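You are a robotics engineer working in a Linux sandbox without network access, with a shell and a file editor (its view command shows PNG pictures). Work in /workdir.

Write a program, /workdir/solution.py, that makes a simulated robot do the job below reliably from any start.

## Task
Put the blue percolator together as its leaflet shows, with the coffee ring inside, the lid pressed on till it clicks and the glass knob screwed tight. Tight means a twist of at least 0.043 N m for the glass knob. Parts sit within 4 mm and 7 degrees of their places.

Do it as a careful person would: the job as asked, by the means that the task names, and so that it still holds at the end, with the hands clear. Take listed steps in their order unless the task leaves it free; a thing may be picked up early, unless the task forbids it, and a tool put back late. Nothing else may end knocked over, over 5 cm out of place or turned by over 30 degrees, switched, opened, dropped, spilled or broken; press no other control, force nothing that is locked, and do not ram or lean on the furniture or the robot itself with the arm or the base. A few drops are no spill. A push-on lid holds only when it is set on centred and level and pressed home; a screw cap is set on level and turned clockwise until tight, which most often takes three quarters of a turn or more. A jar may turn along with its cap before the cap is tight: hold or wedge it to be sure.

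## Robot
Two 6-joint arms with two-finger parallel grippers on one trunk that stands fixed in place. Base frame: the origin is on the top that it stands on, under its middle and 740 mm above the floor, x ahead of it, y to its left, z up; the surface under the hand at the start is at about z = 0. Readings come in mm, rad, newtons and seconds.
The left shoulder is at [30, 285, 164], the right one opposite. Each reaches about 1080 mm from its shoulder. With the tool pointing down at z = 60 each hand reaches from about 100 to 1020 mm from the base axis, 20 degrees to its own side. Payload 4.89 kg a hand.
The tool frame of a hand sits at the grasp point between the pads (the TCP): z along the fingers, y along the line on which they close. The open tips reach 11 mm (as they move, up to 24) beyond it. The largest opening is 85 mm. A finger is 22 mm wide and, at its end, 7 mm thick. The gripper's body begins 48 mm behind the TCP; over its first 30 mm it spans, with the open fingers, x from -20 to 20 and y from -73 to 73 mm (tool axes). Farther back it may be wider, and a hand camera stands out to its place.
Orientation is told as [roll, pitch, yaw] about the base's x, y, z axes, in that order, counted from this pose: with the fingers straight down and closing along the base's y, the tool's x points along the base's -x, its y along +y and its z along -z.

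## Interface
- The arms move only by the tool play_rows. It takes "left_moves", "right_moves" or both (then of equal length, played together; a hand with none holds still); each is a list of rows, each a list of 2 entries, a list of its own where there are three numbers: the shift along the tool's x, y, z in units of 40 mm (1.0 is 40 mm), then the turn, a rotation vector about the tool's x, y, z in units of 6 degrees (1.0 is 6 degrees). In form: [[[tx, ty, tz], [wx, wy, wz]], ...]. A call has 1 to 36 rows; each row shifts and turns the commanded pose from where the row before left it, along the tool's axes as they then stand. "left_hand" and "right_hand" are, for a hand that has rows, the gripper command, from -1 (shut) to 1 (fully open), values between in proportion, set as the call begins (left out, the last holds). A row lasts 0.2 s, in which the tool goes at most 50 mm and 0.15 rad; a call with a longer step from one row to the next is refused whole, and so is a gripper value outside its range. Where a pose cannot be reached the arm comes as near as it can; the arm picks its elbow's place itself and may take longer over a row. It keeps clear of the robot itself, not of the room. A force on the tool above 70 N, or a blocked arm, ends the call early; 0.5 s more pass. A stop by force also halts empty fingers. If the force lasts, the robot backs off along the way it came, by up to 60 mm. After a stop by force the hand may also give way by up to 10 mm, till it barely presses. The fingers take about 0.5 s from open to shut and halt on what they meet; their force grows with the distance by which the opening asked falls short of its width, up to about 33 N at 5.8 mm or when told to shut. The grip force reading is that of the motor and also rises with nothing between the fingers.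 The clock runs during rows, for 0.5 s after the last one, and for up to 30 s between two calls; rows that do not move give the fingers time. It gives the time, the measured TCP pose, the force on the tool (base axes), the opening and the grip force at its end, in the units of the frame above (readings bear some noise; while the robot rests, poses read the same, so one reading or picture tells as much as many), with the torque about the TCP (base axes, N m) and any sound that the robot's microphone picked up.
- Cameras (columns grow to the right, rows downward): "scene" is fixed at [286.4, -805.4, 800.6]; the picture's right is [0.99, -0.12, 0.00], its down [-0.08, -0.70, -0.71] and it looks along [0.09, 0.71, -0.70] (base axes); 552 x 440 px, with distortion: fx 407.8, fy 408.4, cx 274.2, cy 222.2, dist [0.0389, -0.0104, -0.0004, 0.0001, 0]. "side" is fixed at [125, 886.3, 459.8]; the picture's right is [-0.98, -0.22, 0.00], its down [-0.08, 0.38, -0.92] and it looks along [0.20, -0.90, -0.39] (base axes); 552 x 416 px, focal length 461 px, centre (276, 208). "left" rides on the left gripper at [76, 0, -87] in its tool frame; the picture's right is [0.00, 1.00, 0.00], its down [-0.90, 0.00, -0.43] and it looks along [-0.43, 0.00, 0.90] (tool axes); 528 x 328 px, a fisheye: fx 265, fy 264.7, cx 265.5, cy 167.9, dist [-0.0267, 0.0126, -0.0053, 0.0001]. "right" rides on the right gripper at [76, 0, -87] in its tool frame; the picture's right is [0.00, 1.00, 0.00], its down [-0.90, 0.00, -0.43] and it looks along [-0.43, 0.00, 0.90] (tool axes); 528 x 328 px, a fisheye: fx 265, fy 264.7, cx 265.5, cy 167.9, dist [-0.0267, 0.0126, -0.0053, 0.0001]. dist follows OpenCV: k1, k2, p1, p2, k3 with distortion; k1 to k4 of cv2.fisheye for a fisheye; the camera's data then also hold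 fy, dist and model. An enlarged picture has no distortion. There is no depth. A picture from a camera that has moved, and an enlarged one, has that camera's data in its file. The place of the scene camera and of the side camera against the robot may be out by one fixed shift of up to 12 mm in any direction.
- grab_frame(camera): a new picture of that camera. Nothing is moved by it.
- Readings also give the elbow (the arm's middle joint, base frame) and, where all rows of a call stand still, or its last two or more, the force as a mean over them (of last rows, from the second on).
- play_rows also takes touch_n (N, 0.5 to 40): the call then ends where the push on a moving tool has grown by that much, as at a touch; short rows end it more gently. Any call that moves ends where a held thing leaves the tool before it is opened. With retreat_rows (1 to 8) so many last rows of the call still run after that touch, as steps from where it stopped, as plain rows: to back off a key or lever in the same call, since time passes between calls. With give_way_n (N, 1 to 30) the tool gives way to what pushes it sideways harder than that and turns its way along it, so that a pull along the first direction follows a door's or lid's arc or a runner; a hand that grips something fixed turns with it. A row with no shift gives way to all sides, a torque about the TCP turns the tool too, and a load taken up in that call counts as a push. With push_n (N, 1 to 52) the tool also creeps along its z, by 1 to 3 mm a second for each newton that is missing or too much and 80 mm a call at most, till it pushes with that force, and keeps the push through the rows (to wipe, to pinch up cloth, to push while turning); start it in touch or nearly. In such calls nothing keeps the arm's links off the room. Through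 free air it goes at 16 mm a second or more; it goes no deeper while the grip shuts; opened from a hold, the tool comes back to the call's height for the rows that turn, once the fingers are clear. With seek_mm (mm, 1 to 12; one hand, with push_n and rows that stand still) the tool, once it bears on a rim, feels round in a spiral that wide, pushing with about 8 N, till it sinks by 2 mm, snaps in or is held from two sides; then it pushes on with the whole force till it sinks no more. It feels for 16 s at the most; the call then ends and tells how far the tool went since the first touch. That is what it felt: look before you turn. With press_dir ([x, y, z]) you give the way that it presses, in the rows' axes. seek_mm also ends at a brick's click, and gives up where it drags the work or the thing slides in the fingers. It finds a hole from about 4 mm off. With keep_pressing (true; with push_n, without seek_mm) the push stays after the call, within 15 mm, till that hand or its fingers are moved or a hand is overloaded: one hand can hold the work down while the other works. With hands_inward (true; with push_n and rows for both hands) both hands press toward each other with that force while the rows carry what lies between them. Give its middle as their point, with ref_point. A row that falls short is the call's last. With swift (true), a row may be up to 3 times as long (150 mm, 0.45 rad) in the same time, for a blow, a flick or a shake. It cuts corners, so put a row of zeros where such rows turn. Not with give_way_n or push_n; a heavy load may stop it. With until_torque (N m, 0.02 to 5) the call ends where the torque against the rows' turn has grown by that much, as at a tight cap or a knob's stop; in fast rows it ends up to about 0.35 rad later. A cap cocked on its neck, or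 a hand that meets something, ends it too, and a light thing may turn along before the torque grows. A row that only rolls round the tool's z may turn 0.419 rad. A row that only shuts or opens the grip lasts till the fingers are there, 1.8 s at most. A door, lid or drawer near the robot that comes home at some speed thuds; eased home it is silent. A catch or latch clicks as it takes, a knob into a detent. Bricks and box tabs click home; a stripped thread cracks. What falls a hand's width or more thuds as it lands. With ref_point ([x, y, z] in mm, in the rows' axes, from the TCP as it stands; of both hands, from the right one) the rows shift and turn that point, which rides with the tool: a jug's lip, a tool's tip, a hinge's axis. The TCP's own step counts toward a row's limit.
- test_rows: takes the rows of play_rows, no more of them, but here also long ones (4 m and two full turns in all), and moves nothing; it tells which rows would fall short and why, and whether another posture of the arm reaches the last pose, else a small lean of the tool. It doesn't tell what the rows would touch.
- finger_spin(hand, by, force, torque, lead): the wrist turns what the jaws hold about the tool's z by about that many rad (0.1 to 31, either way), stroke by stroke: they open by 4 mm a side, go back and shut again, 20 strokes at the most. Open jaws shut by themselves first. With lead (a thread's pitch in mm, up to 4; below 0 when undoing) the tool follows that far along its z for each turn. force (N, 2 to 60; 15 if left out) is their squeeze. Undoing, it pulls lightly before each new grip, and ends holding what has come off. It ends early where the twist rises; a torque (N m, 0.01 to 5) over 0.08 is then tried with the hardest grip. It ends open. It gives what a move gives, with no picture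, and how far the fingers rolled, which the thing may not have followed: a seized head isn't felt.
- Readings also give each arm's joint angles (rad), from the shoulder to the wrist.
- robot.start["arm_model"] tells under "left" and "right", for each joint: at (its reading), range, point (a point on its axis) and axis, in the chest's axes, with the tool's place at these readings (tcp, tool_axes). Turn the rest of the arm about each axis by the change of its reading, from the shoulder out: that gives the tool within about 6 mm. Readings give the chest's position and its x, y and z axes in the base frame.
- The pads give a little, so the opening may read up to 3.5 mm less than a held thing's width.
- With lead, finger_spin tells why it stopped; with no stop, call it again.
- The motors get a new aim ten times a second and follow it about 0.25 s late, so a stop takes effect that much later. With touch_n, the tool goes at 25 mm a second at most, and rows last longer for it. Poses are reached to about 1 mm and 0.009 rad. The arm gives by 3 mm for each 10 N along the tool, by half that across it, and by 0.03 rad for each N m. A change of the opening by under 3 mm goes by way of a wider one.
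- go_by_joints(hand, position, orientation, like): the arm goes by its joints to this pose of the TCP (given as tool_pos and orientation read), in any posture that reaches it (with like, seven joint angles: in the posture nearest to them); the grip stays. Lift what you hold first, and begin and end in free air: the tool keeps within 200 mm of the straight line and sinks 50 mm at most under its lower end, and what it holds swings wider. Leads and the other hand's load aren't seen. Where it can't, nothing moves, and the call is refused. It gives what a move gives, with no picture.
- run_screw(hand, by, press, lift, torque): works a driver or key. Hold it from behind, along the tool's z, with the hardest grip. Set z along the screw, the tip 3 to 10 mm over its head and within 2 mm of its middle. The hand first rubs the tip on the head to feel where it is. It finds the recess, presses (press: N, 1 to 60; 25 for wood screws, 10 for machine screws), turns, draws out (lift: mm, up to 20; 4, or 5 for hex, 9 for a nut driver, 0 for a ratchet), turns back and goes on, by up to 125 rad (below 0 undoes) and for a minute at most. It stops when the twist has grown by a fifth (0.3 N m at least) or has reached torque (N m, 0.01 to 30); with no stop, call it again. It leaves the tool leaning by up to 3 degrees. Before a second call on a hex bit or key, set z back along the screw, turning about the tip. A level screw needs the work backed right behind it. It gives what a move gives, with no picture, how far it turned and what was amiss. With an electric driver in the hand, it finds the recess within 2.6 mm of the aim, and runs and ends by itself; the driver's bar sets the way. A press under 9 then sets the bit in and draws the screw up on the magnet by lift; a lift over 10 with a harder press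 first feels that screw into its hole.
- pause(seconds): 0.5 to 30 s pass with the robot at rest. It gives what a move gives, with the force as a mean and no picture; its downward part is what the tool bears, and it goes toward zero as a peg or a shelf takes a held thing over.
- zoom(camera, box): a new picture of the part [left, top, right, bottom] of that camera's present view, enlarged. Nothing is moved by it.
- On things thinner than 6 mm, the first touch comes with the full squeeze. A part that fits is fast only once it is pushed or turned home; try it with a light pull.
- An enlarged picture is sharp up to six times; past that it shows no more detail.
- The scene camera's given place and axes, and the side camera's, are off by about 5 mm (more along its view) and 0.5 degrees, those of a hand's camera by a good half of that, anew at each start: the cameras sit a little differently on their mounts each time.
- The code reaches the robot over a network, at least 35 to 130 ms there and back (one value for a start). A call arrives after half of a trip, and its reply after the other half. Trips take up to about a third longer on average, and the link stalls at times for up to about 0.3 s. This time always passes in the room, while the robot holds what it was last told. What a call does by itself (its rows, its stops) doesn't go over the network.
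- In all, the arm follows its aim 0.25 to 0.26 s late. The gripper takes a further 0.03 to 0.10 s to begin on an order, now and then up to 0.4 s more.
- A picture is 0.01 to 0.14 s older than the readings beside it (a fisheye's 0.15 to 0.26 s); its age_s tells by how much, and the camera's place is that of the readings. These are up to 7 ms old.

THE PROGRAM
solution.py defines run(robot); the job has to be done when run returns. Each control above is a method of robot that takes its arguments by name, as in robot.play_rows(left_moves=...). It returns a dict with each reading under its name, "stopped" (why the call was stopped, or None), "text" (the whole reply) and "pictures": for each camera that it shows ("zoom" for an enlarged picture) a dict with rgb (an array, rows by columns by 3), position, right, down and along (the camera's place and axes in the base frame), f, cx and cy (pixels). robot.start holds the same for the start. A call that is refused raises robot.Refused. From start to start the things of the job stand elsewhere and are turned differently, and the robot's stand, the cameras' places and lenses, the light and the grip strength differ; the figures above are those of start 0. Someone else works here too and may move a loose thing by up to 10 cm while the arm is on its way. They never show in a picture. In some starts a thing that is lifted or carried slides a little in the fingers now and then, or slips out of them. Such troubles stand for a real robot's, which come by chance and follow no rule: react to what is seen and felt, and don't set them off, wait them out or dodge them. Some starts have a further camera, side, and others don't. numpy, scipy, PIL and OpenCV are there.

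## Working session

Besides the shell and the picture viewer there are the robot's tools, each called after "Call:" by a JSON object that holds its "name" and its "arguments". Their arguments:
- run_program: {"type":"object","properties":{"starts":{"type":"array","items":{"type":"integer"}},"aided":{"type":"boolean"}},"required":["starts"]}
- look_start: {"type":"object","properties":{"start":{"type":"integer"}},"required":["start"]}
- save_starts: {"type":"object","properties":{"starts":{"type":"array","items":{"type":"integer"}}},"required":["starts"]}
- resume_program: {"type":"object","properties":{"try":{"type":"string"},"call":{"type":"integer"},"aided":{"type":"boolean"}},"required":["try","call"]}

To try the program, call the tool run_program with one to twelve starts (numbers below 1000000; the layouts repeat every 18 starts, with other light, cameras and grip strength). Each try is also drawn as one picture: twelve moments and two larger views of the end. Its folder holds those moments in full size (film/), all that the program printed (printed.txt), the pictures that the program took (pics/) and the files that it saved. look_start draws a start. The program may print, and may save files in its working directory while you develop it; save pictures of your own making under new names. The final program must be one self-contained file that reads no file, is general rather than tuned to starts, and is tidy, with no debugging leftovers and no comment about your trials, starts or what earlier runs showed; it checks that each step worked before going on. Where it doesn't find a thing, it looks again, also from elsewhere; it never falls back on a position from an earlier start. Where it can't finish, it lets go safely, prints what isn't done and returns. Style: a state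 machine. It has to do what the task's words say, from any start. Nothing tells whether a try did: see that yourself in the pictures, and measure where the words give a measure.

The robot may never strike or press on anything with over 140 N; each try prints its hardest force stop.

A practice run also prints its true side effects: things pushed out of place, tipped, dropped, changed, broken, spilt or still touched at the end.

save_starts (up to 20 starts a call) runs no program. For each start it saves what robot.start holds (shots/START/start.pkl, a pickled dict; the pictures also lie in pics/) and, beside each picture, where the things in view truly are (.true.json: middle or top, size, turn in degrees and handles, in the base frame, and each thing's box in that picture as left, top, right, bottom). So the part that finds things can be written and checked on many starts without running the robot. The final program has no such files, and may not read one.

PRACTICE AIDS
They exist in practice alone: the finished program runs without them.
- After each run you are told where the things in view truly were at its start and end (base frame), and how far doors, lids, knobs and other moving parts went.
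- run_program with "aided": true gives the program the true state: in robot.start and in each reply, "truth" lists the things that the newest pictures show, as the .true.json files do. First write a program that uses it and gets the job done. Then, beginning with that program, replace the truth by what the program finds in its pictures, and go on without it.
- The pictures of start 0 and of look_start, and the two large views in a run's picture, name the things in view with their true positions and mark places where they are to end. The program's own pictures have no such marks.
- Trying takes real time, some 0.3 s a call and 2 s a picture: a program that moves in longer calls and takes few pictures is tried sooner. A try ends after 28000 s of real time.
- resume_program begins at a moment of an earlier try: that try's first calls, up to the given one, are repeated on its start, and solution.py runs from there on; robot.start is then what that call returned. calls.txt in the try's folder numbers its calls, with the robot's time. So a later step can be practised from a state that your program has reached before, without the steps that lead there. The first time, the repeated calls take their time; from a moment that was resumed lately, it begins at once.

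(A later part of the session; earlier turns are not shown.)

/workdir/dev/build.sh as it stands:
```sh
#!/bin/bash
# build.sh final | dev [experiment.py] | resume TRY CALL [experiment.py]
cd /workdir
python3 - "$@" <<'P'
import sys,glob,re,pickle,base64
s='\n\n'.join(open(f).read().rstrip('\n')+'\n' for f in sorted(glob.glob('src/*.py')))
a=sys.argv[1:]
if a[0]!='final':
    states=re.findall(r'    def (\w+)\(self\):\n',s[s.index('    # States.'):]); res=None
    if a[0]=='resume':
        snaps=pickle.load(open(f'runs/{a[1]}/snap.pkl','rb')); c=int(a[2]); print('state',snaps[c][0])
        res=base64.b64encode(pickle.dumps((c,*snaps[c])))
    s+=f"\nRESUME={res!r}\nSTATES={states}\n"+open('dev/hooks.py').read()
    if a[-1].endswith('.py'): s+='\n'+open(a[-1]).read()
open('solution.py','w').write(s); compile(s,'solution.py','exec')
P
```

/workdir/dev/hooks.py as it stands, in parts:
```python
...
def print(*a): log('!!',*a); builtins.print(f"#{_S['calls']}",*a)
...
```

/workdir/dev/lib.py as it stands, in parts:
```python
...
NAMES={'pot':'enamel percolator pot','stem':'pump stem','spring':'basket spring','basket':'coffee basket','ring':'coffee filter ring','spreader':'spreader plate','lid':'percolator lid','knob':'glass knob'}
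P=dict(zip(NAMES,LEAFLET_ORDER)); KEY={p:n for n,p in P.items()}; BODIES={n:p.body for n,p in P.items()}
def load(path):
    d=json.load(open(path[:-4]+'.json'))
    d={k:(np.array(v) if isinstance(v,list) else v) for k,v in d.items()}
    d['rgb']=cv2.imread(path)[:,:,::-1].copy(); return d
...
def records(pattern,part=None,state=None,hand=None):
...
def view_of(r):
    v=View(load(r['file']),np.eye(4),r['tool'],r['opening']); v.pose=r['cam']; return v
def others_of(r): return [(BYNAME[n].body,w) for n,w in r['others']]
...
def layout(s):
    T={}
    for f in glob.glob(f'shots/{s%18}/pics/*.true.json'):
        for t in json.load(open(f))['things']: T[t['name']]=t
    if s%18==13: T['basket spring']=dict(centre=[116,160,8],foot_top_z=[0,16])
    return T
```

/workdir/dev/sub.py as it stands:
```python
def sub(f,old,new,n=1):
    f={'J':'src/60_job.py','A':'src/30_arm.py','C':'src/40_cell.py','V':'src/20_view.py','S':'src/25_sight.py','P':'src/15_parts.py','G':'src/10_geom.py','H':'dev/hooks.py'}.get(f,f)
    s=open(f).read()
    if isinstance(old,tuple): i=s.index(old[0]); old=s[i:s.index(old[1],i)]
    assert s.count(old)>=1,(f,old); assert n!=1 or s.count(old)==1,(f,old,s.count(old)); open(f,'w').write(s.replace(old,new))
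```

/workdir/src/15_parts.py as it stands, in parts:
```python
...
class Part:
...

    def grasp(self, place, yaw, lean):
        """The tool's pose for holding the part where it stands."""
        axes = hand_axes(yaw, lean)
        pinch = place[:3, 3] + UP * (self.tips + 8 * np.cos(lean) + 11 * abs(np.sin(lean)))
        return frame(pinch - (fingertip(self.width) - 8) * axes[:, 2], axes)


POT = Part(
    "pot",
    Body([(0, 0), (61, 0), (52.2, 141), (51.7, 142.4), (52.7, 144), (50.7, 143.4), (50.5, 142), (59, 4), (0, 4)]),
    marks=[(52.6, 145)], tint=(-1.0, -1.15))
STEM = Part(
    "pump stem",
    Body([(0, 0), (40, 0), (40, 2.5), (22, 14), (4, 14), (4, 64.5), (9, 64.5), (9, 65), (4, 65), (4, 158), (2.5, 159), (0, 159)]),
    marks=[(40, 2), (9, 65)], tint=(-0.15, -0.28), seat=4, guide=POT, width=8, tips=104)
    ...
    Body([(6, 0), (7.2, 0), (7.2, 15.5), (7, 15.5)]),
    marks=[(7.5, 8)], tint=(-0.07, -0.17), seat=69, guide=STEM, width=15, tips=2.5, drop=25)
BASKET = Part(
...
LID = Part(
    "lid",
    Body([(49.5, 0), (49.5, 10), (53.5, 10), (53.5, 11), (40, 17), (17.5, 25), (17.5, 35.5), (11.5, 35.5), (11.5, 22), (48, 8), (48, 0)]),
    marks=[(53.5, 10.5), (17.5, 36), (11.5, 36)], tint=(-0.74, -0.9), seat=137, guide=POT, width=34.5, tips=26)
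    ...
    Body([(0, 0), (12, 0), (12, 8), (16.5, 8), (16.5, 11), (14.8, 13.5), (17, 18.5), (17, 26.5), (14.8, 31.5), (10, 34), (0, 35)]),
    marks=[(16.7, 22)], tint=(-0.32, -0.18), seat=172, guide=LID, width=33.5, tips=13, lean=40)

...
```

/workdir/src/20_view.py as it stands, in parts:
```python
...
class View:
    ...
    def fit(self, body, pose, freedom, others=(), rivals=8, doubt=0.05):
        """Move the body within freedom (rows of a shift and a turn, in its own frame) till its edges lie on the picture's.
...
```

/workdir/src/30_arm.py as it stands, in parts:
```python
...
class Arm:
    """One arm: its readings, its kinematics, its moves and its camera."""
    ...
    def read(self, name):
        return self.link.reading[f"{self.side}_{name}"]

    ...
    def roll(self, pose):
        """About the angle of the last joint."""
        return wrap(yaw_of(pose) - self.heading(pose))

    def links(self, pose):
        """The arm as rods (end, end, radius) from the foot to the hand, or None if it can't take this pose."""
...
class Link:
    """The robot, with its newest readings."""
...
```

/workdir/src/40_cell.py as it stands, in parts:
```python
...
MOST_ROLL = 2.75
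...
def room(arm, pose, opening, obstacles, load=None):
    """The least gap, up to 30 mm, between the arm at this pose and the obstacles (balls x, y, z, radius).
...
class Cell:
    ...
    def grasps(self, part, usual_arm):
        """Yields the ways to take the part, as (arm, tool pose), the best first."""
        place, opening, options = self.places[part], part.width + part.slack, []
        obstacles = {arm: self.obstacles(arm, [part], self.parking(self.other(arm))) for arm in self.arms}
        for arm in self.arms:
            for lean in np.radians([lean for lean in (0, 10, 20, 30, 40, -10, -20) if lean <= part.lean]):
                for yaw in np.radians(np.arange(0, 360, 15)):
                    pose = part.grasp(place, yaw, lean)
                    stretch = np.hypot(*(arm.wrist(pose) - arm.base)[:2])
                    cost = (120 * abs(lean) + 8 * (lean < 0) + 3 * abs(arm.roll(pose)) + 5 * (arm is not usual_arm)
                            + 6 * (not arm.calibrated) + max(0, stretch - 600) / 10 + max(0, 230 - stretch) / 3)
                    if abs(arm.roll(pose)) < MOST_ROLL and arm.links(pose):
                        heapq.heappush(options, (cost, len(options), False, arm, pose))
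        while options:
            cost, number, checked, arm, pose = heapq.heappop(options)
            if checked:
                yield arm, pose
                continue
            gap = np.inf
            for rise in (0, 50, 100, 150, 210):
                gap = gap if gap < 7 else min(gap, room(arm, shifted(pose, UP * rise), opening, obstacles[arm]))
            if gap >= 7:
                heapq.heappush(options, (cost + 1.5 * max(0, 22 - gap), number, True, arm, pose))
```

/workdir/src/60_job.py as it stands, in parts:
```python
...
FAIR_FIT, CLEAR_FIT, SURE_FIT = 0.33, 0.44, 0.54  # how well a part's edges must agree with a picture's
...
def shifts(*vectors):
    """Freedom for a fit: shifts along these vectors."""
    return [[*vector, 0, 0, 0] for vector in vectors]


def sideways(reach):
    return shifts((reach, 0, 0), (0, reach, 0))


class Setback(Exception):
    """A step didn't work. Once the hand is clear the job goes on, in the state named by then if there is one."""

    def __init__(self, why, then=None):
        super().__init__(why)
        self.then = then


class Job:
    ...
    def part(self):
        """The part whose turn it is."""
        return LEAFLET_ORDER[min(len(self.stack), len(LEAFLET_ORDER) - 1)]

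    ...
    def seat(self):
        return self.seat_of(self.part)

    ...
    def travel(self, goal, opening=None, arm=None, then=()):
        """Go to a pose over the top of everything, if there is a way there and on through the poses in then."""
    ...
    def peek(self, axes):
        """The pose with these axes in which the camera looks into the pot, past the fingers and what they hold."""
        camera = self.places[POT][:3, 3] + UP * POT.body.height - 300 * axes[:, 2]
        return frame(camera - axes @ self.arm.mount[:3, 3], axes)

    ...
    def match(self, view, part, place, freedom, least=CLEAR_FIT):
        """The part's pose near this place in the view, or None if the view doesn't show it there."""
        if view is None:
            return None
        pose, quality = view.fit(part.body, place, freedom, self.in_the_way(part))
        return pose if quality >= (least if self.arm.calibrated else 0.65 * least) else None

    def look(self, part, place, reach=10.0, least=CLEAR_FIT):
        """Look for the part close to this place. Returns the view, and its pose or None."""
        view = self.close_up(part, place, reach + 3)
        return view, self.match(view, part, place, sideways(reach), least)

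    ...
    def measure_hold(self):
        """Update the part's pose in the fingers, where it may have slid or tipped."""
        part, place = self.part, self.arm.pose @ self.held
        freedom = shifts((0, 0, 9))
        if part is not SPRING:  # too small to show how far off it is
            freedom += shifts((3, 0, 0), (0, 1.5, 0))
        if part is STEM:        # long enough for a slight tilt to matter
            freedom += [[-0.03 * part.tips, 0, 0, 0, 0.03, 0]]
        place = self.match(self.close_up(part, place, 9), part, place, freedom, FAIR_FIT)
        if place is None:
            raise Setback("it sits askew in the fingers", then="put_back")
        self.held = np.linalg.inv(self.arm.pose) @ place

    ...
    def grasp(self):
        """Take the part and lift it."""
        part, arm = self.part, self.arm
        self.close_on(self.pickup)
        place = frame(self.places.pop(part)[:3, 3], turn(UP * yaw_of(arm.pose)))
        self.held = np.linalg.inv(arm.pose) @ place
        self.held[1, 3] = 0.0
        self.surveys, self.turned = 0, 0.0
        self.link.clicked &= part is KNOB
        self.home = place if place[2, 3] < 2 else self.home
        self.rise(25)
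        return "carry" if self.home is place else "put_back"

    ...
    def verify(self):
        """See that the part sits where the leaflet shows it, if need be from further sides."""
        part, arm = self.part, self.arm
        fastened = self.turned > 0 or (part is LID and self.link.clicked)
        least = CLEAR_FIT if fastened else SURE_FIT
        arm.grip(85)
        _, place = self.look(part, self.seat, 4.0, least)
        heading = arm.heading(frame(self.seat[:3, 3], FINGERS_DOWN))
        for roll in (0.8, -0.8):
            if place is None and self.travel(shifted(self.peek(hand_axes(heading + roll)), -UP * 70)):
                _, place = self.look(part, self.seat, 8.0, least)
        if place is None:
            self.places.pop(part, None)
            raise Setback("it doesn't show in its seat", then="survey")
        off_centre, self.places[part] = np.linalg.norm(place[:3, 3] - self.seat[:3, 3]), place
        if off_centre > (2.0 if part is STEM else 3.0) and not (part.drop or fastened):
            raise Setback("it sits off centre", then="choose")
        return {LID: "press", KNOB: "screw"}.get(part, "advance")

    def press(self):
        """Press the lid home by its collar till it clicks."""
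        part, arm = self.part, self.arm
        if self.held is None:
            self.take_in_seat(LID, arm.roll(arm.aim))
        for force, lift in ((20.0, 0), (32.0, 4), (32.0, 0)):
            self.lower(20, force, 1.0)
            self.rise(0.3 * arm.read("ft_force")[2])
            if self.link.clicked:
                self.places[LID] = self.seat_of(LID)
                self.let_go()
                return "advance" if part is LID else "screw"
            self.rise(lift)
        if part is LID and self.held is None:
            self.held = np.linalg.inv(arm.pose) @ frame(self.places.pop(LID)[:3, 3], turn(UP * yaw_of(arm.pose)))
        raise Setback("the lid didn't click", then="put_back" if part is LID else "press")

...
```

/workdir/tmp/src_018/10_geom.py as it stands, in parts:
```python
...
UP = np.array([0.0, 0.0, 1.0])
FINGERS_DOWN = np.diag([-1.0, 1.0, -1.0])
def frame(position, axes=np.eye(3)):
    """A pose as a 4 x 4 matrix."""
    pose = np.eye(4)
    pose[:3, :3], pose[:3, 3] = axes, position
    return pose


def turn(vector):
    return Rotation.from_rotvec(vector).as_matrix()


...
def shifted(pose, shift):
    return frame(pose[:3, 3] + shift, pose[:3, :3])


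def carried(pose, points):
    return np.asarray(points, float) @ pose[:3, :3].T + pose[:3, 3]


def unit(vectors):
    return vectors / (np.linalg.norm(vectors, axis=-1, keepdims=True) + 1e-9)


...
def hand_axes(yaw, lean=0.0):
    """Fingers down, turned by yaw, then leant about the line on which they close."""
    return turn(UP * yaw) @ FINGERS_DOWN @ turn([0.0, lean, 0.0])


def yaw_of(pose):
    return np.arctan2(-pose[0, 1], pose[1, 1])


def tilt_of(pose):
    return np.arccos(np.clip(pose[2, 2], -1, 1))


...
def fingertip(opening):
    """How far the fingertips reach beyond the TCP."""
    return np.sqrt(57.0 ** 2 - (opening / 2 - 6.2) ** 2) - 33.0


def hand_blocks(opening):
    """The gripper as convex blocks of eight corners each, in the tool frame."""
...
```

```bash
cd /workdir && for r in $(ls -d runs/0[12]*_start{12,30,48,9,27,45,15,33,51} 2>/dev/null); do echo $r $(grep -m1 "glass knob \[" $r/log.txt | sed 's/.*true//') $(grep -m1 " lid \[" $r/log.txt | sed 's/.*true//') $(grep -A1 "choose glass knob" $r/log.txt | grep lean | tr '\n' ' '); done; grep -n -B8 -A14 "fell short" runs/020_start48/log.txt | cut -c1-170 | head -70
```

```text
runs/015_start12
runs/016_start27
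runs/016_start33
runs/018_start27
runs/018_start30
runs/019_start30
runs/020_start48 [ 118. -312. 0.] tilt 0 [ 372. -270. 0.] tilt 0
runs/021_start48 [ 118. -312. 0.] tilt 0 [ 372. -270. 0.] tilt 0 right lean 30 roll 0.8
runs/023_start48 [ 118. -312. 0.] tilt 0 [ 372. -270. 0.] tilt 0
runs/024_start48 [ 118. -312. 0.] tilt 0 [ 372. -270. 0.] tilt 0 right lean 30 roll 0.8
runs/026_start45 [ 194. -428. 0.] tilt 0 [ 331. -297. 0.] tilt 0 right lean 30 roll 0.9
runs/026_start51 [ 313. -287. 0.] tilt 0 [ 206. -369. 0.] tilt 0
runs/027_start51 [ 313. -287. 0.] tilt 0 [ 206. -369. 0.] tilt 0grep: runs/015_start12/log.txt: No such file or directory
grep: runs/015_start12/log.txt: No such file or directory
grep: runs/015_start12/log.txt: No such file or directory
grep: runs/016_start27/log.txt: No such file or directory
grep: runs/016_start27/log.txt: No such file or directory
grep: runs/016_start27/log.txt: No such file or directory
grep: runs/016_start33/log.txt: No such file or directory
grep: runs/016_start33/log.txt: No such file or directory
grep: runs/016_start33/log.txt: No such file or directory
grep: runs/018_start27/log.txt: No such file or directory
grep: runs/018_start27/log.txt: No such file or directory
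grep: runs/018_start27/log.txt: No such file or directory
grep: runs/018_start30/log.txt: No such file or directory
grep: runs/018_start30/log.txt: No such file or directory
grep: runs/018_start30/log.txt: No such file or directory
grep: runs/019_start30/log.txt: No such file or directory
grep: runs/019_start30/log.txt: No such file or directory
grep: runs/019_start30/log.txt: No such file or directory
```

```bash
cd /workdir && python3 - <<'P'
exec(open('dev/lib.py').read())
for s in range(18):
    T=layout(s); print(s,' '.join(f"{n[:4]}({T[NAMES[n]]['centre'][0]:.0f},{T[NAMES[n]]['centre'][1]:.0f})" for n in P))
P
for r in runs/02[0-6]_start*; do s=${r##*start}; echo $r L$((s%18)) $(grep -m1 "   pot \[" $r/log.txt | sed 's/.*true//') ; done | sort -k2,2 -u
```

```text
0 pot(411,-202) stem(212,64) spri(320,429) bask(353,-59) ring(403,212) spre(216,-85) lid(353,-435) knob(117,-252)
1 pot(376,129) stem(250,395) spri(188,131) bask(493,464) ring(147,244) spre(143,-244) lid(414,-300) knob(325,-66)
2 pot(271,-50) stem(247,361) spri(201,181) bask(387,326) ring(382,151) spre(228,-311) lid(324,-491) knob(431,-86)
3 pot(257,-39) stem(474,356) spri(244,89) bask(421,170) ring(72,216) spre(410,-277) lid(194,-249) knob(360,-134)
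4 pot(169,-66) stem(224,128) spri(394,253) bask(252,303) ring(343,79) spre(199,-273) lid(336,-298) knob(320,-107)
5 pot(300,-12) stem(131,80) spri(159,-14) bask(422,217) ring(231,250) spre(435,0) lid(340,-202) knob(158,-145)
6 pot(200,-130) stem(323,170) spri(195,199) bask(450,130) ring(356,279) spre(179,98) lid(455,-248) knob(325,38)
7 pot(306,-114) stem(104,106) spri(312,0) bask(93,248) ring(279,83) spre(-22,-243) lid(218,-448) knob(200,-289)
8 pot(262,26) stem(95,177) spri(424,221) bask(410,123) ring(266,299) spre(263,-298) lid(425,-341) knob(335,-475)
9 pot(252,-135) stem(269,63) spri(188,276) bask(420,53) ring(346,221) spre(32,-169) lid(331,-297) knob(194,-428)
10 pot(369,135) stem(371,-115) spri(322,-33) bask(153,207) ring(313,298) spre(220,-431) lid(480,-256) knob(262,-130)
11 pot(390,-158) stem(334,363) spri(298,441) bask(465,226) ring(353,564) spre(275,57) lid(196,-227) knob(211,-356)
12 pot(339,-77) stem(199,155) spri(452,189) bask(365,106) ring(311,397) spre(158,-6) lid(372,-270) knob(117,-312)
13 pot(420,25) stem(121,-3) spri(116,160) bask(364,232) ring(251,372) spre(258,-11) lid(398,-273) knob(198,-191)
14 pot(155,-7) stem(416,167) spri(250,199) bask(94,204) ring(508,337) spre(424,-72) lid(298,-235) knob(173,-236)
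15 pot(313,-24) stem(135,133) spri(283,339) bask(264,241) ring(390,288) spre(115,-127) lid(206,-369) knob(313,-287)
16 pot(168,20) stem(432,-15) spri(256,343) bask(468,266) ring(321,-29) spre(261,-447) lid(404,-210) knob(196,-214)
17 pot(281,29) stem(122,61) spri(248,207) bask(229,365) ring(342,186) spre(159,-265) lid(326,-240) knob(157,-58)
runs/020_start36 L0 [ 424. -202. 0.] tilt 0 (-177, -178.0)
runs/021_start37 L1 [381. 117. 0.] tilt 0 (114, 113.0)
runs/026_start46 L10 [366. 148. 0.] tilt 0 (-78, -77.0)
runs/020_start47 L11 [ 385. -145. 0.] tilt 0 (-69, -69.0)
runs/020_start48 L12 [341. -90. 0.] tilt 0 (99, 99.0)
runs/026_start49 L13 [420. 38. 0.] tilt 0 (-93, -92.0)
runs/026_start50 L14 [150. 5. 0.] tilt 0 (-69, -67.0)
runs/026_start51 L15 [306. -13. 0.] tilt 0 (-57, -58.0)
runs/026_start52 L16 [181. 20. 0.] tilt 0 (-177, 179.0)
runs/026_start53 L17 [280. 16. 0.] tilt 0 (84, 84.0)
runs/021_start38 L2 [284. -54. 0.] tilt 0 (162, 162.0)
runs/026_start39 L3 [257. -27. 0.] tilt 0 (-90, -88.0)
runs/021_start40 L4 [156. -63. 0.] tilt 0 (-15, -13.0)
runs/021_start41 L5 [301. 1. 0.] tilt 0 (-93, -94.0)
runs/026_start42 L6 [ 187. -131. 0.] tilt 0 (6, 6.0)
runs/020_start43 L7 [ 293. -112. 0.] tilt 0 (-9, -9.0)
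runs/021_start44 L8 [261. 39. 0.] tilt 0 (-87, -85.0)
runs/026_start45 L9 [ 266. -137. 0.] tilt 0 (171, 170.0)
```

```bash
cd /workdir && cat > dev/t17.py <<'P'
exec(open('/workdir/dev/lib.py').read())
class R: start=pickle.load(open('shots/15/start.pkl','rb'))
link=Link(R); arms=[Arm(link,'left'),Arm(link,'right')]; arm=arms[1]
far=np.array([[5000.,0,100,30]])
for n,p in list(P.items())[1:]:
    out=[]
    for lean in (0,10,20,30,40,50,60):
        best=None
        for r in range(230,85,-5):
            ok=[]
            for yaw in np.radians(np.arange(0,360,15)):
                pose=p.grasp(frame(arm.base*[1,1,0]+[r*.8,r*.6,0]),yaw,np.radians(lean))
                if abs(arm.roll(pose))<MOST_ROLL and arm.links(pose) and all(room(arm,shifted(pose,UP*z),p.width+p.slack,far)>=11 for z in (0,50,100,150,210)): ok.append(yaw); break
            if not ok: break
            best=r
        low=min(carried(p.grasp(frame([0,0,0]),0,np.radians(lean)),hand_blocks(p.width+p.slack)[10:].reshape(-1,3))[:,2])
        out.append(f"{lean}:{best}({low:.0f})")
    print(n,'need',round(100+p.body.radius),'lean',p.lean,' '.join(out))
P
python3 dev/t17.py
```

```text
stem need 140 lean 30.0 0:185(176) 10:165(175) 20:140(171) 30:125(165) 40:115(157) 50:115(138) 60:110(119)
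spring need 107 lean 30.0 0:None(74) 10:195(73) 20:155(69) 30:130(64) 40:120(55) 50:115(37) 60:115(17)
basket need 144 lean 20 0:225(97) 10:175(96) 20:145(92) 30:130(86) 40:115(78) 50:115(59) 60:110(40)
ring need 131 lean 30.0 0:None(73) 10:195(71) 20:160(68) 30:140(63) 40:130(55) 50:125(37) 60:120(18)
spreader need 145 lean 40 0:None(77) 10:190(75) 20:150(72) 30:130(66) 40:120(58) 50:115(39) 60:115(20)
lid need 154 lean 30.0 0:225(97) 10:175(95) 20:150(92) 30:135(86) 40:125(78) 50:120(60) 60:115(40)
knob need 117 lean 40 0:None(84) 10:185(83) 20:150(79) 30:130(74) 40:120(65) 50:115(47) 60:115(27)
```

```bash
cd /workdir && python3 - <<'P'
exec(open('dev/lib.py').read())
R=[r for r in records('02*',part='stem',hand=True) if r['file'] and r['truth'] is not None]
for zr in (9,27):
    out=[]
    for r in R:
        fr=np.array(r['freedom'],float); fr[0,2]=zr
        v=view_of(r); p,q=v.fit(STEM.body,r['place'],fr,others_of(r))
        mid=carried(p,UP*79.5)
        out.append((r['run'][4:],round(q,2),(mid-r['thing']['centre']).round(1).tolist()))
    print(zr,out)
# tilted stem in the pot
for r in records('026_start38',part='stem',state=['verify']):
    v=view_of(r); t0=time.time()
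    fr=[[10,0,0,0,0,0],[0,10,0,0,0,0],[0,0,0,.09,0,0],[0,0,0,0,.09,0]]
    p,q=v.fit(STEM.body,shifted(r['place'],UP*3),fr,others_of(r)); print(r['call'],round(q,2),p[:3,3].round(1),np.degrees(tilt_of(p)).round(1),carried(p,UP*79.5).round(1),round(time.time()-t0,1))
    fr=[[10,0,0,0,0,0],[0,10,0,0,0,0],[0,12,0,.1,0,0],[-12,0,0,0,.1,0]]
    p,q=v.fit(STEM.body,shifted(r['place'],UP*3),fr,others_of(r)); print(r['call'],round(q,2),p[:3,3].round(1),np.degrees(tilt_of(p)).round(1),carried(p,UP*79.5).round(1),round(time.time()-t0,1))
P
```

```text
9 [('start36', np.float64(0.67), [-0.4, -0.7, 0.4]), ('start36', np.float64(0.69), [-2.1, -0.2, 2.4]), ('start43', np.float64(0.86), [0.5, -0.7, -0.3]), ('start43', np.float64(0.86), [-0.3, -1.3, -0.6]), ('start47', np.float64(0.73), [1.0, 0.0, -0.7]), ('start47', np.float64(0.72), [1.0, 0.2, 0.3]), ('start48', np.float64(0.77), [0.9, -0.7, -0.6]), ('start48', np.float64(0.81), [1.4, -0.1, 0.0]), ('start37', np.float64(0.77), [-0.2, -0.9, 0.4]), ('start38', np.float64(0.75), [0.3, -0.6, -0.0]), ('start40', np.float64(0.82), [-1.5, -0.0, -0.2]), ('start41', np.float64(0.83), [0.0, -1.1, -0.4]), ('start43', np.float64(0.86), [0.3, -1.0, -0.2]), ('start44', np.float64(0.79), [-0.8, 0.2, -0.1]), ('start47', np.float64(0.74), [0.8, 0.6, 0.8]), ('start48', np.float64(0.82), [0.5, -0.2, 0.4]), ('start38', np.float64(0.37), [-1.6, 0.2, 21.2]), ('start38', np.float64(0.75), [-1.4, -0.3, 2.9]), ('start39', np.float64(0.79), [0.2, -0.0, 1.0]), ('start44', np.float64(0.81), [-1.4, 0.3, -0.1]), ('start45', np.float64(0.79), [-0.8, 0.4, 0.1]), ('start46', np.float64(0.74), [-0.9, -0.2, -0.1]), ('start49', np.float64(0.81), [-0.5, 1.0, -0.6]), ('start50', np.float64(0.8), [-0.7, 0.6, 0.3]), ('start51', np.float64(0.78), [0.1, 0.4, -0.2]), ('start52',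 np.float64(0.79), [0.0, -0.4, 0.4]), ('start53', np.float64(0.81), [0.1, -0.4, 0.2])]
27 [('start36', np.float64(0.64), [0.0, -0.8, -0.3]), ('start36', np.float64(0.69), [-2.1, -0.2, 2.4]), ('start43', np.float64(0.86), [0.5, -0.5, 0.1]), ('start43', np.float64(0.86), [-0.3, -1.4, -0.7]), ('start47', np.float64(0.73), [1.0, 0.0, -0.7]), ('start47', np.float64(0.73), [1.1, 0.1, 0.1]), ('start48', np.float64(0.77), [0.8, -0.6, -0.5]), ('start48', np.float64(0.81), [1.4, -0.2, -0.0]), ('start37', np.float64(0.77), [-0.2, -0.9, 0.4]), ('start38', np.float64(0.75), [0.3, -0.6, 0.0]), ('start40', np.float64(0.82), [-1.5, 0.0, -0.2]), ('start41', np.float64(0.83), [-0.0, -1.1, -0.2]), ('start43', np.float64(0.86), [0.3, -0.9, -0.0]), ('start44', np.float64(0.78), [-0.6, 0.0, -0.4]), ('start47', np.float64(0.72), [1.1, 0.2, -0.2]), ('start48', np.float64(0.82), [0.5, -0.2, 0.4]), ('start38', np.float64(0.83), [0.2, -0.3, 0.9]), ('start38', np.float64(0.84), [-0.4, -0.7, 0.3]), ('start39', np.float64(0.78), [0.3, -0.1, 0.9]), ('start44', np.float64(0.79), [-1.1, 0.0, -0.7]), ('start45', np.float64(0.78), [-0.6, 0.1, -0.5]), ('start46', np.float64(0.74), [-0.8, -0.2, -0.2]), ('start49', np.float64(0.81), [-0.5, 1.1, -0.4]), ('start50', np.float64(0.8), [-0.8, 0.6, 0.3]), ('start51', np.float64(0.78), [0.1, 0.4, -0.1]), ('start52', np.float64(0.79), [-0.1, -0.4, 0.5]), ('start53', np.float64(0.81), [0.2, -0.4, 0.2])]
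74 0.88 [279.2 -59.3   7. ] 5.1 [284.7 -54.9  86.2] 1.1
74 0.88 [279.2 -59.3   7. ] 5.1 [284.7 -54.8  86.2] 1.8
77 0.77 [278.5 -59.4   7. ] 5.2 [284.2 -55.   86.2] 1.2
77 0.77 [278.5 -59.5   7. ] 5.2 [284.2 -55.1  86.2] 1.9
80 0.77 [278.8 -59.6   7. ] 5.1 [284.4 -55.2  86.2] 1.1
80 0.77 [278.8 -59.5   7. ] 5.1 [284.4 -55.1  86.2] 1.8
```

```bash
cd /workdir && python3 - <<'P'
exec(open('dev/sub.py').read())
sub('P',('''    def grasp(self, place, yaw, lean):''','\n\nPOT = Part('),'''    def grasp(self, place, yaw, lean):
        """The tool's pose for holding the part where it is, with yaw and lean counted in the part's frame."""
        axes = hand_axes(yaw, lean)
        pinch = UP * (self.tips + 8 * np.cos(lean) + 11 * abs(np.sin(lean)))
        return place @ frame(pinch - (fingertip(self.width) - 8) * axes[:, 2], axes)

    def pinched(self, pose):
        """The part's pose in the tool frame once the pads have centred it and squared it up."""
        pinch, axis = carried(pose, UP * self.tips) * [1, 0, 1], unit(pose[:3, 2] * [1, 0, 1])
        return frame(pinch - self.tips * axis, turn([0, np.arctan2(axis[0], axis[2]), 0]))
''')
sub('P','width=15, tips=2.5, drop=25','width=15, tips=2.5, lean=40, drop=25')
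sub('P','width=33.5, tips=13, lean=40','width=33.5, tips=13, lean=50')
sub('C','(0, 10, 20, 30, 40, -10, -20)','(0, 10, 20, 30, 40, 50, -10, -20)')
sub('J','''        place = frame(self.places.pop(part)[:3, 3], turn(UP * yaw_of(arm.pose)))
        self.held = np.linalg.inv(arm.pose) @ place
        self.held[1, 3] = 0.0
''','''        place = self.places.pop(part)
        self.held = part.pinched(np.linalg.inv(arm.pose) @ place)
''')
sub('J','''            self.held = np.linalg.inv(arm.pose) @ frame(self.places.pop(LID)[:3, 3], turn(UP * yaw_of(arm.pose)))
''','''            self.held = LID.pinched(np.linalg.inv(arm.pose) @ self.places.pop(LID))
''')
sub('J','freedom = shifts((0, 0, 9))','freedom = shifts((0, 0, max(9, (part.body.height - part.tips) / 2)))')
sub('J','''class Setback(''','''def tipping(angle):
    return [[0, 0, 0, angle, 0, 0], [0, 0, 0, 0, angle, 0]]


class Setback(''')
sub('J',('        _, place = self.look(part, self.seat, 4.0, least)\n','        off_centre, self.places[part]'),'''        view, place = self.look(part, self.seat, 4.0, least)
        heading = arm.heading(frame(self.seat[:3, 3], FINGERS_DOWN))
        for roll in (0.8, -0.8):
            if place is None and self.travel(shifted(self.peek(hand_axes(heading + roll)), -UP * 70)):
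                view, place = self.look(part, self.seat, 8.0, least)
        if place is None:
            self.places.pop(part, None)
            place = self.match(view, part, shifted(self.seat, UP * 3), sideways(10) + tipping(0.09), SURE_FIT)
            if place is None:
                raise Setback("it doesn't show in its seat", then="survey")
            self.places[part] = place
            raise Setback("it sits askew", then="choose")
''')
P
python3 - <<'P'
exec(open('/workdir/dev/lib.py').read())
t=STEM.grasp(frame([300,100,0]),0.7,0.3); print(STEM.pinched(np.linalg.inv(t)@frame([300,100,0])).round(3)); print((np.linalg.inv(t)@frame([300,100,0],turn(UP*0.7))).round(3))
P
dev/build.sh dev
```

```text
[[ -0.955   0.      0.296 -33.953]
 [  0.      1.      0.      0.   ]
 [ -0.296   0.     -0.955 125.719]
 [  0.      0.      0.      1.   ]]
[[ -0.955  -0.      0.296 -33.953]
 [  0.      1.      0.      0.   ]
 [ -0.296   0.     -0.955 125.719]
 [  0.      0.      0.      1.   ]]
```

Call:
{"name": "run_program", "arguments": {"starts": [38,42,51,54,55,56,57,58,59,60,61,62], "aided": true}}

```text
start 38: the program ran to its end; ended at 521 s after 312 calls; force stops 0; side effects: none; picture: runs/028_start38/film.png
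truly, at the start (base frame, mm): enamel percolator pot middle [271.0, -50.0, 73.0], turned 162.0 degrees; pump stem middle [247.0, 361.0, 80.0], turned -48.0 degrees; basket spring middle [201.0, 181.0, 8.0], turned -125.0 degrees; coffee basket middle [387.0, 326.0, 23.0], turned 77.0 degrees; coffee filter ring middle [382.0, 151.0, 13.0], turned 12.0 degrees; spreader plate middle [228.0, -311.0, 9.0], turned 111.0 degrees; percolator lid middle [324.0, -491.0, 18.0], turned 167.0 degrees; glass knob middle [431.0, -86.0, 18.0], turned -20.0 degrees; percolator leaflet middle [630.0, 30.0, 133.0], turned -94.0 degrees
truly, at the end (base frame, mm): enamel percolator pot middle [276.0, -40.0, 73.0], turned 153.0 degrees; pump stem middle [289.0, -45.0, 84.0], turned -132.0 degrees; coffee basket middle [288.0, -45.0, 107.0], turned 2.0 degrees; coffee filter ring middle [288.0, -47.0, 101.0], turned -35.0 degrees; spreader plate middle [288.0, -45.0, 139.0], turned 144.0 degrees; percolator lid middle [288.0, -46.0, 155.0], turned -112.0 degrees; glass knob middle [288.0, -46.0, 184.0], turned -14.0 degrees; small grate middle [440.0, 890.0, 21.0], turned -88.0 degrees; small grate middle [270.0, 890.0, 21.0], turned -92.0 degrees; red knob middle [355.0, 760.0, 14.0], turned -40.0 degrees; red knob middle [270.0, 760.0, 14.0], turned -155.0 degrees; burner cap middle [440.0, 760.0, 8.0], turned -90.0 degrees; percolator leaflet middle [630.0, 30.0, 133.0], turned -94.0 degrees
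sounds snap calls 312 pics 65 real 985

start 42: the program ran to its end; ended at 543 s after 329 calls; force stops 0; side effects: none; picture: runs/028_start42/film.png
truly, at the start (base frame, mm): enamel percolator pot middle [200.0, -130.0, 73.0], turned 6.0 degrees; pump stem middle [323.0, 170.0, 80.0], turned -87.0 degrees; basket spring middle [195.0, 199.0, 8.0], turned 25.0 degrees; coffee basket middle [450.0, 130.0, 23.0], turned -162.0 degrees; coffee filter ring middle [356.0, 279.0, 13.0], turned -170.0 degrees; spreader plate middle [179.0, 98.0, 9.0], turned 65.0 degrees; percolator lid middle [455.0, -248.0, 18.0], turned -53.0 degrees; glass knob middle [325.0, 38.0, 18.0], turned -65.0 degrees; percolator leaflet middle [649.0, 75.0, 133.0], turned -90.0 degrees
truly, at the end (base frame, mm): enamel percolator pot middle [199.0, -128.0, 73.0], turned 3.0 degrees; pump stem middle [184.0, -128.0, 84.0], turned -136.0 degrees; basket spring middle [184.0, -128.0, 77.0], turned -1.0 degrees; coffee basket middle [185.0, -128.0, 107.0], turned 148.0 degrees; coffee filter ring middle [185.0, -128.0, 101.0], turned 161.0 degrees; spreader plate middle [184.0, -128.0, 139.0], turned 48.0 degrees; percolator lid middle [185.0, -128.0, 155.0], turned -26.0 degrees; glass knob middle [185.0, -128.0, 184.0], turned -69.0 degrees; red knob middle [355.0, 860.0, 14.0], turned -40.0 degrees; red knob middle [270.0, 860.0, 14.0], turned -155.0 degrees; burner cap middle [440.0, 860.0, 8.0], turned -90.0 degrees; small grate middle [440.0, 990.0, 21.0], turned -88.0 degrees; small grate middle [270.0, 990.0, 21.0], turned -92.0 degrees
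sounds snap calls 329 pics 65 real 1009

start 51: the program ran to its end; ended at 562 s after 368 calls; force stops 0; side effects: none; picture: runs/028_start51/film.png
truly, at the start (base frame, mm): enamel percolator pot middle [313.0, -24.0, 73.0], turned -58.0 degrees; pump stem middle [135.0, 133.0, 80.0], turned 0.0 degrees; basket spring middle [283.0, 339.0, 8.0], turned -62.0 degrees; coffee basket middle [264.0, 241.0, 23.0], turned 41.0 degrees; coffee filter ring middle [390.0, 288.0, 13.0], turned -54.0 degrees; spreader plate middle [115.0, -127.0, 9.0], turned 27.0 degrees; percolator lid middle [206.0, -369.0, 18.0], turned -178.0 degrees; glass knob middle [313.0, -287.0, 18.0], turned 27.0 degrees; percolator leaflet middle [577.0, 49.0, 133.0], turned -90.0 degrees
truly, at the end (base frame, mm): enamel percolator pot middle [312.0, -28.0, 73.0], turned -59.0 degrees; pump stem middle [304.0, -17.0, 84.0], turned 3.0 degrees; coffee basket middle [303.0, -18.0, 107.0], turned 10.0 degrees; coffee filter ring middle [303.0, -18.0, 101.0], turned -97.0 degrees; spreader plate middle [303.0, -18.0, 139.0], turned 57.0 degrees; percolator lid middle [305.0, -17.0, 155.0], turned -112.0 degrees; glass knob middle [305.0, -17.0, 184.0], turned 71.0 degrees; percolator leaflet middle [577.0, 49.0, 133.0], turned -90.0 degrees; red knob middle [305.0, 810.0, 14.0], turned -40.0 degrees; burner cap middle [390.0, 810.0, 8.0], turned -90.0 degrees; small grate middle [390.0, 940.0, 21.0], turned -88.0 degrees; red knob middle [220.0, 810.0, 14.0], turned -155.0 degrees; small grate middle [220.0, 940.0, 21.0], turned -92.0 degrees
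#254 lid, verify: it sits askew
#267 lid, grasp: it slipped out of the fingers
sounds snap calls 368 pics 73 real 1077

start 54: the program ran to its end; ended at 605 s after 360 calls; force stops 0; side effects: none; picture: runs/028_start54/film.png
truly, at the start (base frame, mm): enamel percolator pot middle [411.0, -202.0, 73.0], turned -178.0 degrees; pump stem middle [212.0, 64.0, 80.0], turned 154.0 degrees; basket spring middle [320.0, 429.0, 8.0], turned 142.0 degrees; coffee basket middle [353.0, -59.0, 23.0], turned -22.0 degrees; coffee filter ring middle [403.0, 212.0, 13.0], turned -110.0 degrees; spreader plate middle [216.0, -85.0, 9.0], turned 114.0 degrees; percolator lid middle [353.0, -435.0, 18.0], turned -64.0 degrees; glass knob middle [117.0, -252.0, 18.0], turned -83.0 degrees; percolator leaflet middle [633.0, 45.0, 133.0], turned -92.0 degrees
truly, at the end (base frame, mm): enamel percolator pot middle [413.0, -201.0, 73.0], turned -180.0 degrees; pump stem middle [426.0, -200.0, 84.0], turned -168.0 degrees; basket spring middle [426.0, -201.0, 77.0], turned 127.0 degrees; coffee basket middle [426.0, -200.0, 107.0], turned 21.0 degrees; coffee filter ring middle [428.0, -200.0, 101.0], turned -84.0 degrees; spreader plate middle [426.0, -200.0, 139.0], turned 172.0 degrees; percolator lid middle [426.0, -201.0, 155.0], turned -26.0 degrees; glass knob middle [426.0, -201.0, 184.0], turned -55.0 degrees; short log middle [308.0, -850.0, 10.0], turned -91.0 degrees; percolator leaflet middle [633.0, 45.0, 133.0], turned -92.0 degrees; short log middle [252.0, -850.0, 10.0], turned -89.0 degrees; short log middle [196.0, -850.0, 10.0], turned -92.0 degrees; long log middle [308.0, -1000.0, 10.0], turned -91.0 degrees; long log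 middle [252.0, -1000.0, 10.0], turned -89.0 degrees; short log middle [140.0, -850.0, 10.0], turned -88.0 degrees
#55 pump stem, carry: it slipped out of the fingers
sounds thud snap calls 360 pics 73 real 1134

start 55: the program ran to its end; ended at 558 s after 362 calls; force stops 0; side effects: none; picture: runs/028_start55/film.png
truly, at the start (base frame, mm): enamel percolator pot middle [376.0, 129.0, 73.0], turned 113.0 degrees; pump stem middle [250.0, 395.0, 80.0], turned -64.0 degrees; basket spring middle [188.0, 131.0, 8.0], turned 122.0 degrees; coffee basket middle [493.0, 464.0, 23.0], turned 51.0 degrees; coffee filter ring middle [147.0, 244.0, 13.0], turned 51.0 degrees; spreader plate middle [143.0, -244.0, 9.0], turned -98.0 degrees; percolator lid middle [414.0, -300.0, 18.0], turned -23.0 degrees; glass knob middle [325.0, -66.0, 18.0], turned 165.0 degrees; percolator leaflet middle [640.0, 120.0, 133.0], turned -93.0 degrees
truly, at the end (base frame, mm): enamel percolator pot middle [377.0, 132.0, 73.0], turned 107.0 degrees; pump stem middle [380.0, 117.0, 84.0], turned -129.0 degrees; coffee basket middle [380.0, 117.0, 107.0], turned -15.0 degrees; coffee filter ring middle [380.0, 117.0, 101.0], turned 48.0 degrees; spreader plate middle [380.0, 117.0, 139.0], turned -85.0 degrees; percolator lid middle [381.0, 118.0, 155.0], turned 22.0 degrees; glass knob middle [381.0, 118.0, 184.0], turned 175.0 degrees; percolator leaflet middle [640.0, 120.0, 133.0], turned -93.0 degrees; red knob middle [355.0, 860.0, 14.0], turned -40.0 degrees; red knob middle [270.0, 860.0, 14.0], turned -155.0 degrees; burner cap middle [440.0, 860.0, 8.0], turned -90.0 degrees; small grate middle [440.0, 990.0, 21.0], turned -88.0 degrees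; small grate middle [270.0, 990.0, 21.0], turned -92.0 degrees
sounds snap calls 362 pics 65 real 1044

start 56: the program ran to its end; ended at 518 s after 333 calls; force stops 0; side effects: none; picture: runs/028_start56/film.png
truly, at the start (base frame, mm): enamel percolator pot middle [271.0, -50.0, 73.0], turned 162.0 degrees; pump stem middle [247.0, 361.0, 80.0], turned -48.0 degrees; basket spring middle [201.0, 181.0, 8.0], turned -125.0 degrees; coffee basket middle [387.0, 326.0, 23.0], turned 77.0 degrees; coffee filter ring middle [382.0, 151.0, 13.0], turned 12.0 degrees; spreader plate middle [228.0, -311.0, 9.0], turned 111.0 degrees; percolator lid middle [323.0, -491.0, 18.0], turned 167.0 degrees; glass knob middle [431.0, -86.0, 18.0], turned -20.0 degrees; percolator leaflet middle [630.0, 30.0, 133.0], turned -94.0 degrees
truly, at the end (base frame, mm): enamel percolator pot middle [270.0, -43.0, 73.0], turned 159.0 degrees; pump stem middle [282.0, -47.0, 84.0], turned -126.0 degrees; basket spring middle [282.0, -46.0, 77.0], turned -149.0 degrees; coffee basket middle [282.0, -47.0, 107.0], turned 18.0 degrees; coffee filter ring middle [281.0, -47.0, 101.0], turned -23.0 degrees; spreader plate middle [282.0, -47.0, 139.0], turned 154.0 degrees; percolator lid middle [283.0, -48.0, 155.0], turned -107.0 degrees; glass knob middle [283.0, -48.0, 184.0], turned -7.0 degrees; small grate middle [440.0, 890.0, 21.0], turned -88.0 degrees; small grate middle [270.0, 890.0, 21.0], turned -92.0 degrees; red knob middle [355.0, 760.0, 14.0], turned -40.0 degrees; red knob middle [270.0, 760.0, 14.0], turned -155.0 degrees; burner cap middle [440.0, 760.0, 8.0], turned -90.0 degrees; percolator leaflet middle [630.0, 30.0, 133.0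], turned -94.0 degrees
sounds snap calls 333 pics 65 real 1003

start 57: the program ran to its end; ended at 533 s after 332 calls; force stops 1, the hardest at 70 N; side effects: none; picture: runs/028_start57/film.png
truly, at the start (base frame, mm): enamel percolator pot middle [257.0, -40.0, 73.0], turned -88.0 degrees; pump stem middle [474.0, 356.0, 80.0], turned -22.0 degrees; basket spring middle [244.0, 89.0, 8.0], turned -62.0 degrees; coffee basket middle [422.0, 170.0, 23.0], turned -31.0 degrees; coffee filter ring middle [72.0, 216.0, 13.0], turned 100.0 degrees; spreader plate middle [410.0, -277.0, 9.0], turned -107.0 degrees; percolator lid middle [194.0, -249.0, 18.0], turned -90.0 degrees; glass knob middle [360.0, -134.0, 18.0], turned -79.0 degrees; percolator leaflet middle [640.0, -18.0, 133.0], turned -89.0 degrees
truly, at the end (base frame, mm): enamel percolator pot middle [259.0, -39.0, 73.0], turned -92.0 degrees; pump stem middle [260.0, -24.0, 84.0], turned -90.0 degrees; basket spring middle [260.0, -24.0, 77.0], turned -53.0 degrees; coffee basket middle [260.0, -23.0, 107.0], turned -70.0 degrees; coffee filter ring middle [259.0, -23.0, 101.0], turned 65.0 degrees; spreader plate middle [259.0, -24.0, 139.0], turned -72.0 degrees; percolator lid middle [259.0, -25.0, 155.0], turned -64.0 degrees; glass knob middle [259.0, -25.0, 184.0], turned -68.0 degrees; small grate middle [440.0, 890.0, 21.0], turned -88.0 degrees; small grate middle [270.0, 890.0, 21.0], turned -92.0 degrees; red knob middle [355.0, 760.0, 14.0], turned -40.0 degrees; red knob middle [270.0, 760.0, 14.0], turned -155.0 degrees; burner cap middle [440.0, 760.0, 8.0], turned -90.0 degrees; percolator leaflet middle [640.0, -18.0, 133.0], turned -89.0 degrees
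#91 spring, approach: stopped in row 8 (left hand): the force on the tool passed its limit at 70 N (the readings are from after the stop); the commanded pose is now the measured one
sounds snap calls 332 pics 70 real 1001

start 58: the program ran to its end; ended at 537 s after 353 calls; force stops 0; side effects: none; picture: runs/028_start58/film.png
truly, at the start (base frame, mm): enamel percolator pot middle [169.0, -66.0, 73.0], turned -13.0 degrees; pump stem middle [224.0, 128.0, 80.0], turned -48.0 degrees; basket spring middle [394.0, 254.0, 8.0], turned -121.0 degrees; coffee basket middle [252.0, 303.0, 23.0], turned 28.0 degrees; coffee filter ring middle [343.0, 80.0, 13.0], turned -128.0 degrees; spreader plate middle [199.0, -273.0, 9.0], turned -6.0 degrees; percolator lid middle [336.0, -298.0, 18.0], turned -79.0 degrees; glass knob middle [320.0, -107.0, 18.0], turned 57.0 degrees; percolator leaflet middle [599.0, -25.0, 133.0], turned -90.0 degrees
truly, at the end (base frame, mm): enamel percolator pot middle [170.0, -64.0, 73.0], turned -14.0 degrees; pump stem middle [157.0, -60.0, 84.0], turned -80.0 degrees; basket spring middle [156.0, -59.0, 77.0], turned -154.0 degrees; coffee basket middle [157.0, -59.0, 107.0], turned -52.0 degrees; coffee filter ring middle [156.0, -60.0, 101.0], turned -152.0 degrees; spreader plate middle [157.0, -59.0, 139.0], turned 37.0 degrees; percolator lid middle [156.0, -61.0, 155.0], turned -18.0 degrees; glass knob middle [156.0, -61.0, 184.0], turned 85.0 degrees; small grate middle [390.0, 890.0, 21.0], turned -88.0 degrees; burner cap middle [390.0, 760.0, 8.0], turned -90.0 degrees; red knob middle [305.0, 760.0, 14.0], turned -40.0 degrees; small grate middle [220.0, 890.0, 21.0], turned -92.0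 degrees
#153 coffee ring, approach: it isn't where it was
sounds snap calls 353 pics 72 real 1026

start 59: the program ran to its end; ended at 484 s after 316 calls; force stops 0; side effects: none; picture: runs/028_start59/film.png
truly, at the start (base frame, mm): enamel percolator pot middle [300.0, -12.0, 73.0], turned -94.0 degrees; pump stem middle [131.0, 80.0, 80.0], turned 89.0 degrees; basket spring middle [159.0, -14.0, 8.0], turned 40.0 degrees; coffee basket middle [422.0, 217.0, 23.0], turned -43.0 degrees; coffee filter ring middle [231.0, 250.0, 13.0], turned -44.0 degrees; spreader plate middle [435.0, 0.0, 9.0], turned 97.0 degrees; percolator lid middle [340.0, -202.0, 18.0], turned 114.0 degrees; glass knob middle [158.0, -145.0, 18.0], turned -158.0 degrees; percolator leaflet middle [599.0, 25.0, 133.0], turned -90.0 degrees
truly, at the end (base frame, mm): enamel percolator pot middle [301.0, -12.0, 73.0], turned -97.0 degrees; pump stem middle [303.0, 2.0, 84.0], turned 100.0 degrees; basket spring middle [304.0, 2.0, 77.0], turned 64.0 degrees; coffee basket middle [302.0, 2.0, 107.0], turned -73.0 degrees; coffee filter ring middle [303.0, 3.0, 101.0], turned -78.0 degrees; spreader plate middle [303.0, 3.0, 139.0], turned 79.0 degrees; percolator lid middle [302.0, 2.0, 155.0], turned 125.0 degrees; glass knob middle [302.0, 2.0, 184.0], turned -132.0 degrees; percolator leaflet middle [599.0, 25.0, 133.0], turned -90.0 degrees; short log middle [258.0, -800.0, 10.0], turned -91.0 degrees; short log middle [202.0, -800.0, 10.0], turned -89.0 degrees; long log middle [258.0, -950.0, 10.0], turned -91.0 degrees; long log middle [202.0, -950.0, 10.0], turned -89.0 degrees; short log middle [146.0, -800.0, 10.0], turned -92.0 degrees
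sounds snap calls 316 pics 58 real 917

start 60: the program ran to its end; ended at 495 s after 302 calls; force stops 0; side effects: none; picture: runs/028_start60/film.png
truly, at the start (base frame, mm): enamel percolator pot middle [200.0, -130.0, 73.0], turned 6.0 degrees; pump stem middle [323.0, 170.0, 80.0], turned -87.0 degrees; basket spring middle [195.0, 199.0, 8.0], turned 25.0 degrees; coffee basket middle [450.0, 130.0, 23.0], turned -162.0 degrees; coffee filter ring middle [356.0, 279.0, 13.0], turned -170.0 degrees; spreader plate middle [179.0, 98.0, 9.0], turned 65.0 degrees; percolator lid middle [455.0, -248.0, 18.0], turned -53.0 degrees; glass knob middle [325.0, 38.0, 18.0], turned -65.0 degrees; percolator leaflet middle [649.0, 75.0, 133.0], turned -90.0 degrees
truly, at the end (base frame, mm): enamel percolator pot middle [201.0, -130.0, 73.0], turned 4.0 degrees; pump stem middle [187.0, -129.0, 84.0], turned -136.0 degrees; coffee basket middle [186.0, -129.0, 107.0], turned 143.0 degrees; coffee filter ring middle [187.0, -130.0, 101.0], turned 147.0 degrees; spreader plate middle [186.0, -129.0, 139.0], turned 49.0 degrees; percolator lid middle [187.0, -131.0, 155.0], turned -26.0 degrees; glass knob middle [187.0, -131.0, 184.0], turned -68.0 degrees; red knob middle [355.0, 860.0, 14.0], turned -40.0 degrees; burner cap middle [440.0, 860.0, 8.0], turned -90.0 degrees; red knob middle [270.0, 860.0, 14.0], turned -155.0 degrees; small grate middle [440.0, 990.0, 21.0], turned -88.0 degrees; small grate middle [270.0, 990.0, 21.0], turned -92.0 degrees
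sounds snap calls 302 pics 65 real 942

start 61: the program ran to its end; ended at 597 s after 359 calls; force stops 0; side effects: none; picture: runs/028_start61/film.png
truly, at the start (base frame, mm): enamel percolator pot middle [306.0, -114.0, 73.0], turned -9.0 degrees; pump stem middle [104.0, 106.0, 80.0], turned -99.0 degrees; basket spring middle [312.0, 0.0, 8.0], turned 58.0 degrees; coffee basket middle [93.0, 248.0, 23.0], turned -105.0 degrees; coffee filter ring middle [279.0, 83.0, 13.0], turned 138.0 degrees; spreader plate middle [-22.0, -243.0, 9.0], turned -54.0 degrees; percolator lid middle [218.0, -448.0, 18.0], turned -63.0 degrees; glass knob middle [200.0, -289.0, 18.0], turned -99.0 degrees; percolator leaflet middle [534.0, -101.0, 133.0], turned -87.0 degrees
truly, at the end (base frame, mm): enamel percolator pot middle [303.0, -113.0, 73.0], turned -8.0 degrees; pump stem middle [289.0, -112.0, 84.0], turned -98.0 degrees; coffee basket middle [289.0, -111.0, 107.0], turned -153.0 degrees; coffee filter ring middle [290.0, -110.0, 101.0], turned 103.0 degrees; spreader plate middle [289.0, -112.0, 139.0], turned -24.0 degrees; percolator lid middle [289.0, -111.0, 155.0], turned 13.0 degrees; glass knob middle [289.0, -111.0, 184.0], turned -63.0 degrees; percolator leaflet middle [534.0, -101.0, 133.0], turned -87.0 degrees; small grate middle [340.0, 890.0, 21.0], turned -88.0 degrees; burner cap middle [340.0, 760.0, 8.0], turned -90.0 degrees; red knob middle [255.0, 760.0, 14.0], turned -40.0 degrees; small grate middle [170.0, 890.0, 21.0], turned -92.0 degrees; red knob middle [170.0, 760.0, 14.0], turned -155.0 degrees
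#220 lid, carry: it slipped out of the fingers
sounds snap calls 359 pics 73 real 1091

start 62: the program ran to its end; ended at 655 s after 410 calls; force stops 0; side effects: none; picture: runs/028_start62/film.png
truly, at the start (base frame, mm): enamel percolator pot middle [262.0, 26.0, 73.0], turned -85.0 degrees; pump stem middle [95.0, 177.0, 80.0], turned 66.0 degrees; basket spring middle [424.0, 221.0, 8.0], turned -157.0 degrees; coffee basket middle [410.0, 123.0, 23.0], turned 90.0 degrees; coffee filter ring middle [266.0, 299.0, 13.0], turned 114.0 degrees; spreader plate middle [263.0, -298.0, 9.0], turned 114.0 degrees; percolator lid middle [425.0, -341.0, 18.0], turned -51.0 degrees; glass knob middle [335.0, -475.0, 18.0], turned -164.0 degrees; percolator leaflet middle [648.0, -11.0, 133.0], turned -90.0 degrees
truly, at the end (base frame, mm): enamel percolator pot middle [262.0, 29.0, 73.0], turned -89.0 degrees; pump stem middle [263.0, 42.0, 84.0], turned 62.0 degrees; basket spring middle [263.0, 42.0, 77.0], turned 179.0 degrees; coffee basket middle [263.0, 42.0, 107.0], turned 64.0 degrees; coffee filter ring middle [263.0, 42.0, 101.0], turned 47.0 degrees; spreader plate middle [263.0, 42.0, 139.0], turned 169.0 degrees; percolator lid middle [262.0, 43.0, 155.0], turned 2.0 degrees; glass knob middle [262.0, 43.0, 184.0], turned -77.0 degrees; small grate middle [440.0, 890.0, 21.0], turned -88.0 degrees; small grate middle [270.0, 890.0, 21.0], turned -92.0 degrees; red knob middle [355.0, 760.0, 14.0], turned -40.0 degrees; red knob middle [270.0, 760.0, 14.0], turned -155.0 degrees; burner cap middle [440.0, 760.0, 8.0], turned -90.0 degrees
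#74 spring, approach: it isn't where it was
#127 basket, carry: it slipped out of the fingers
sounds thud snap calls 410 pics 80 real 1180
```

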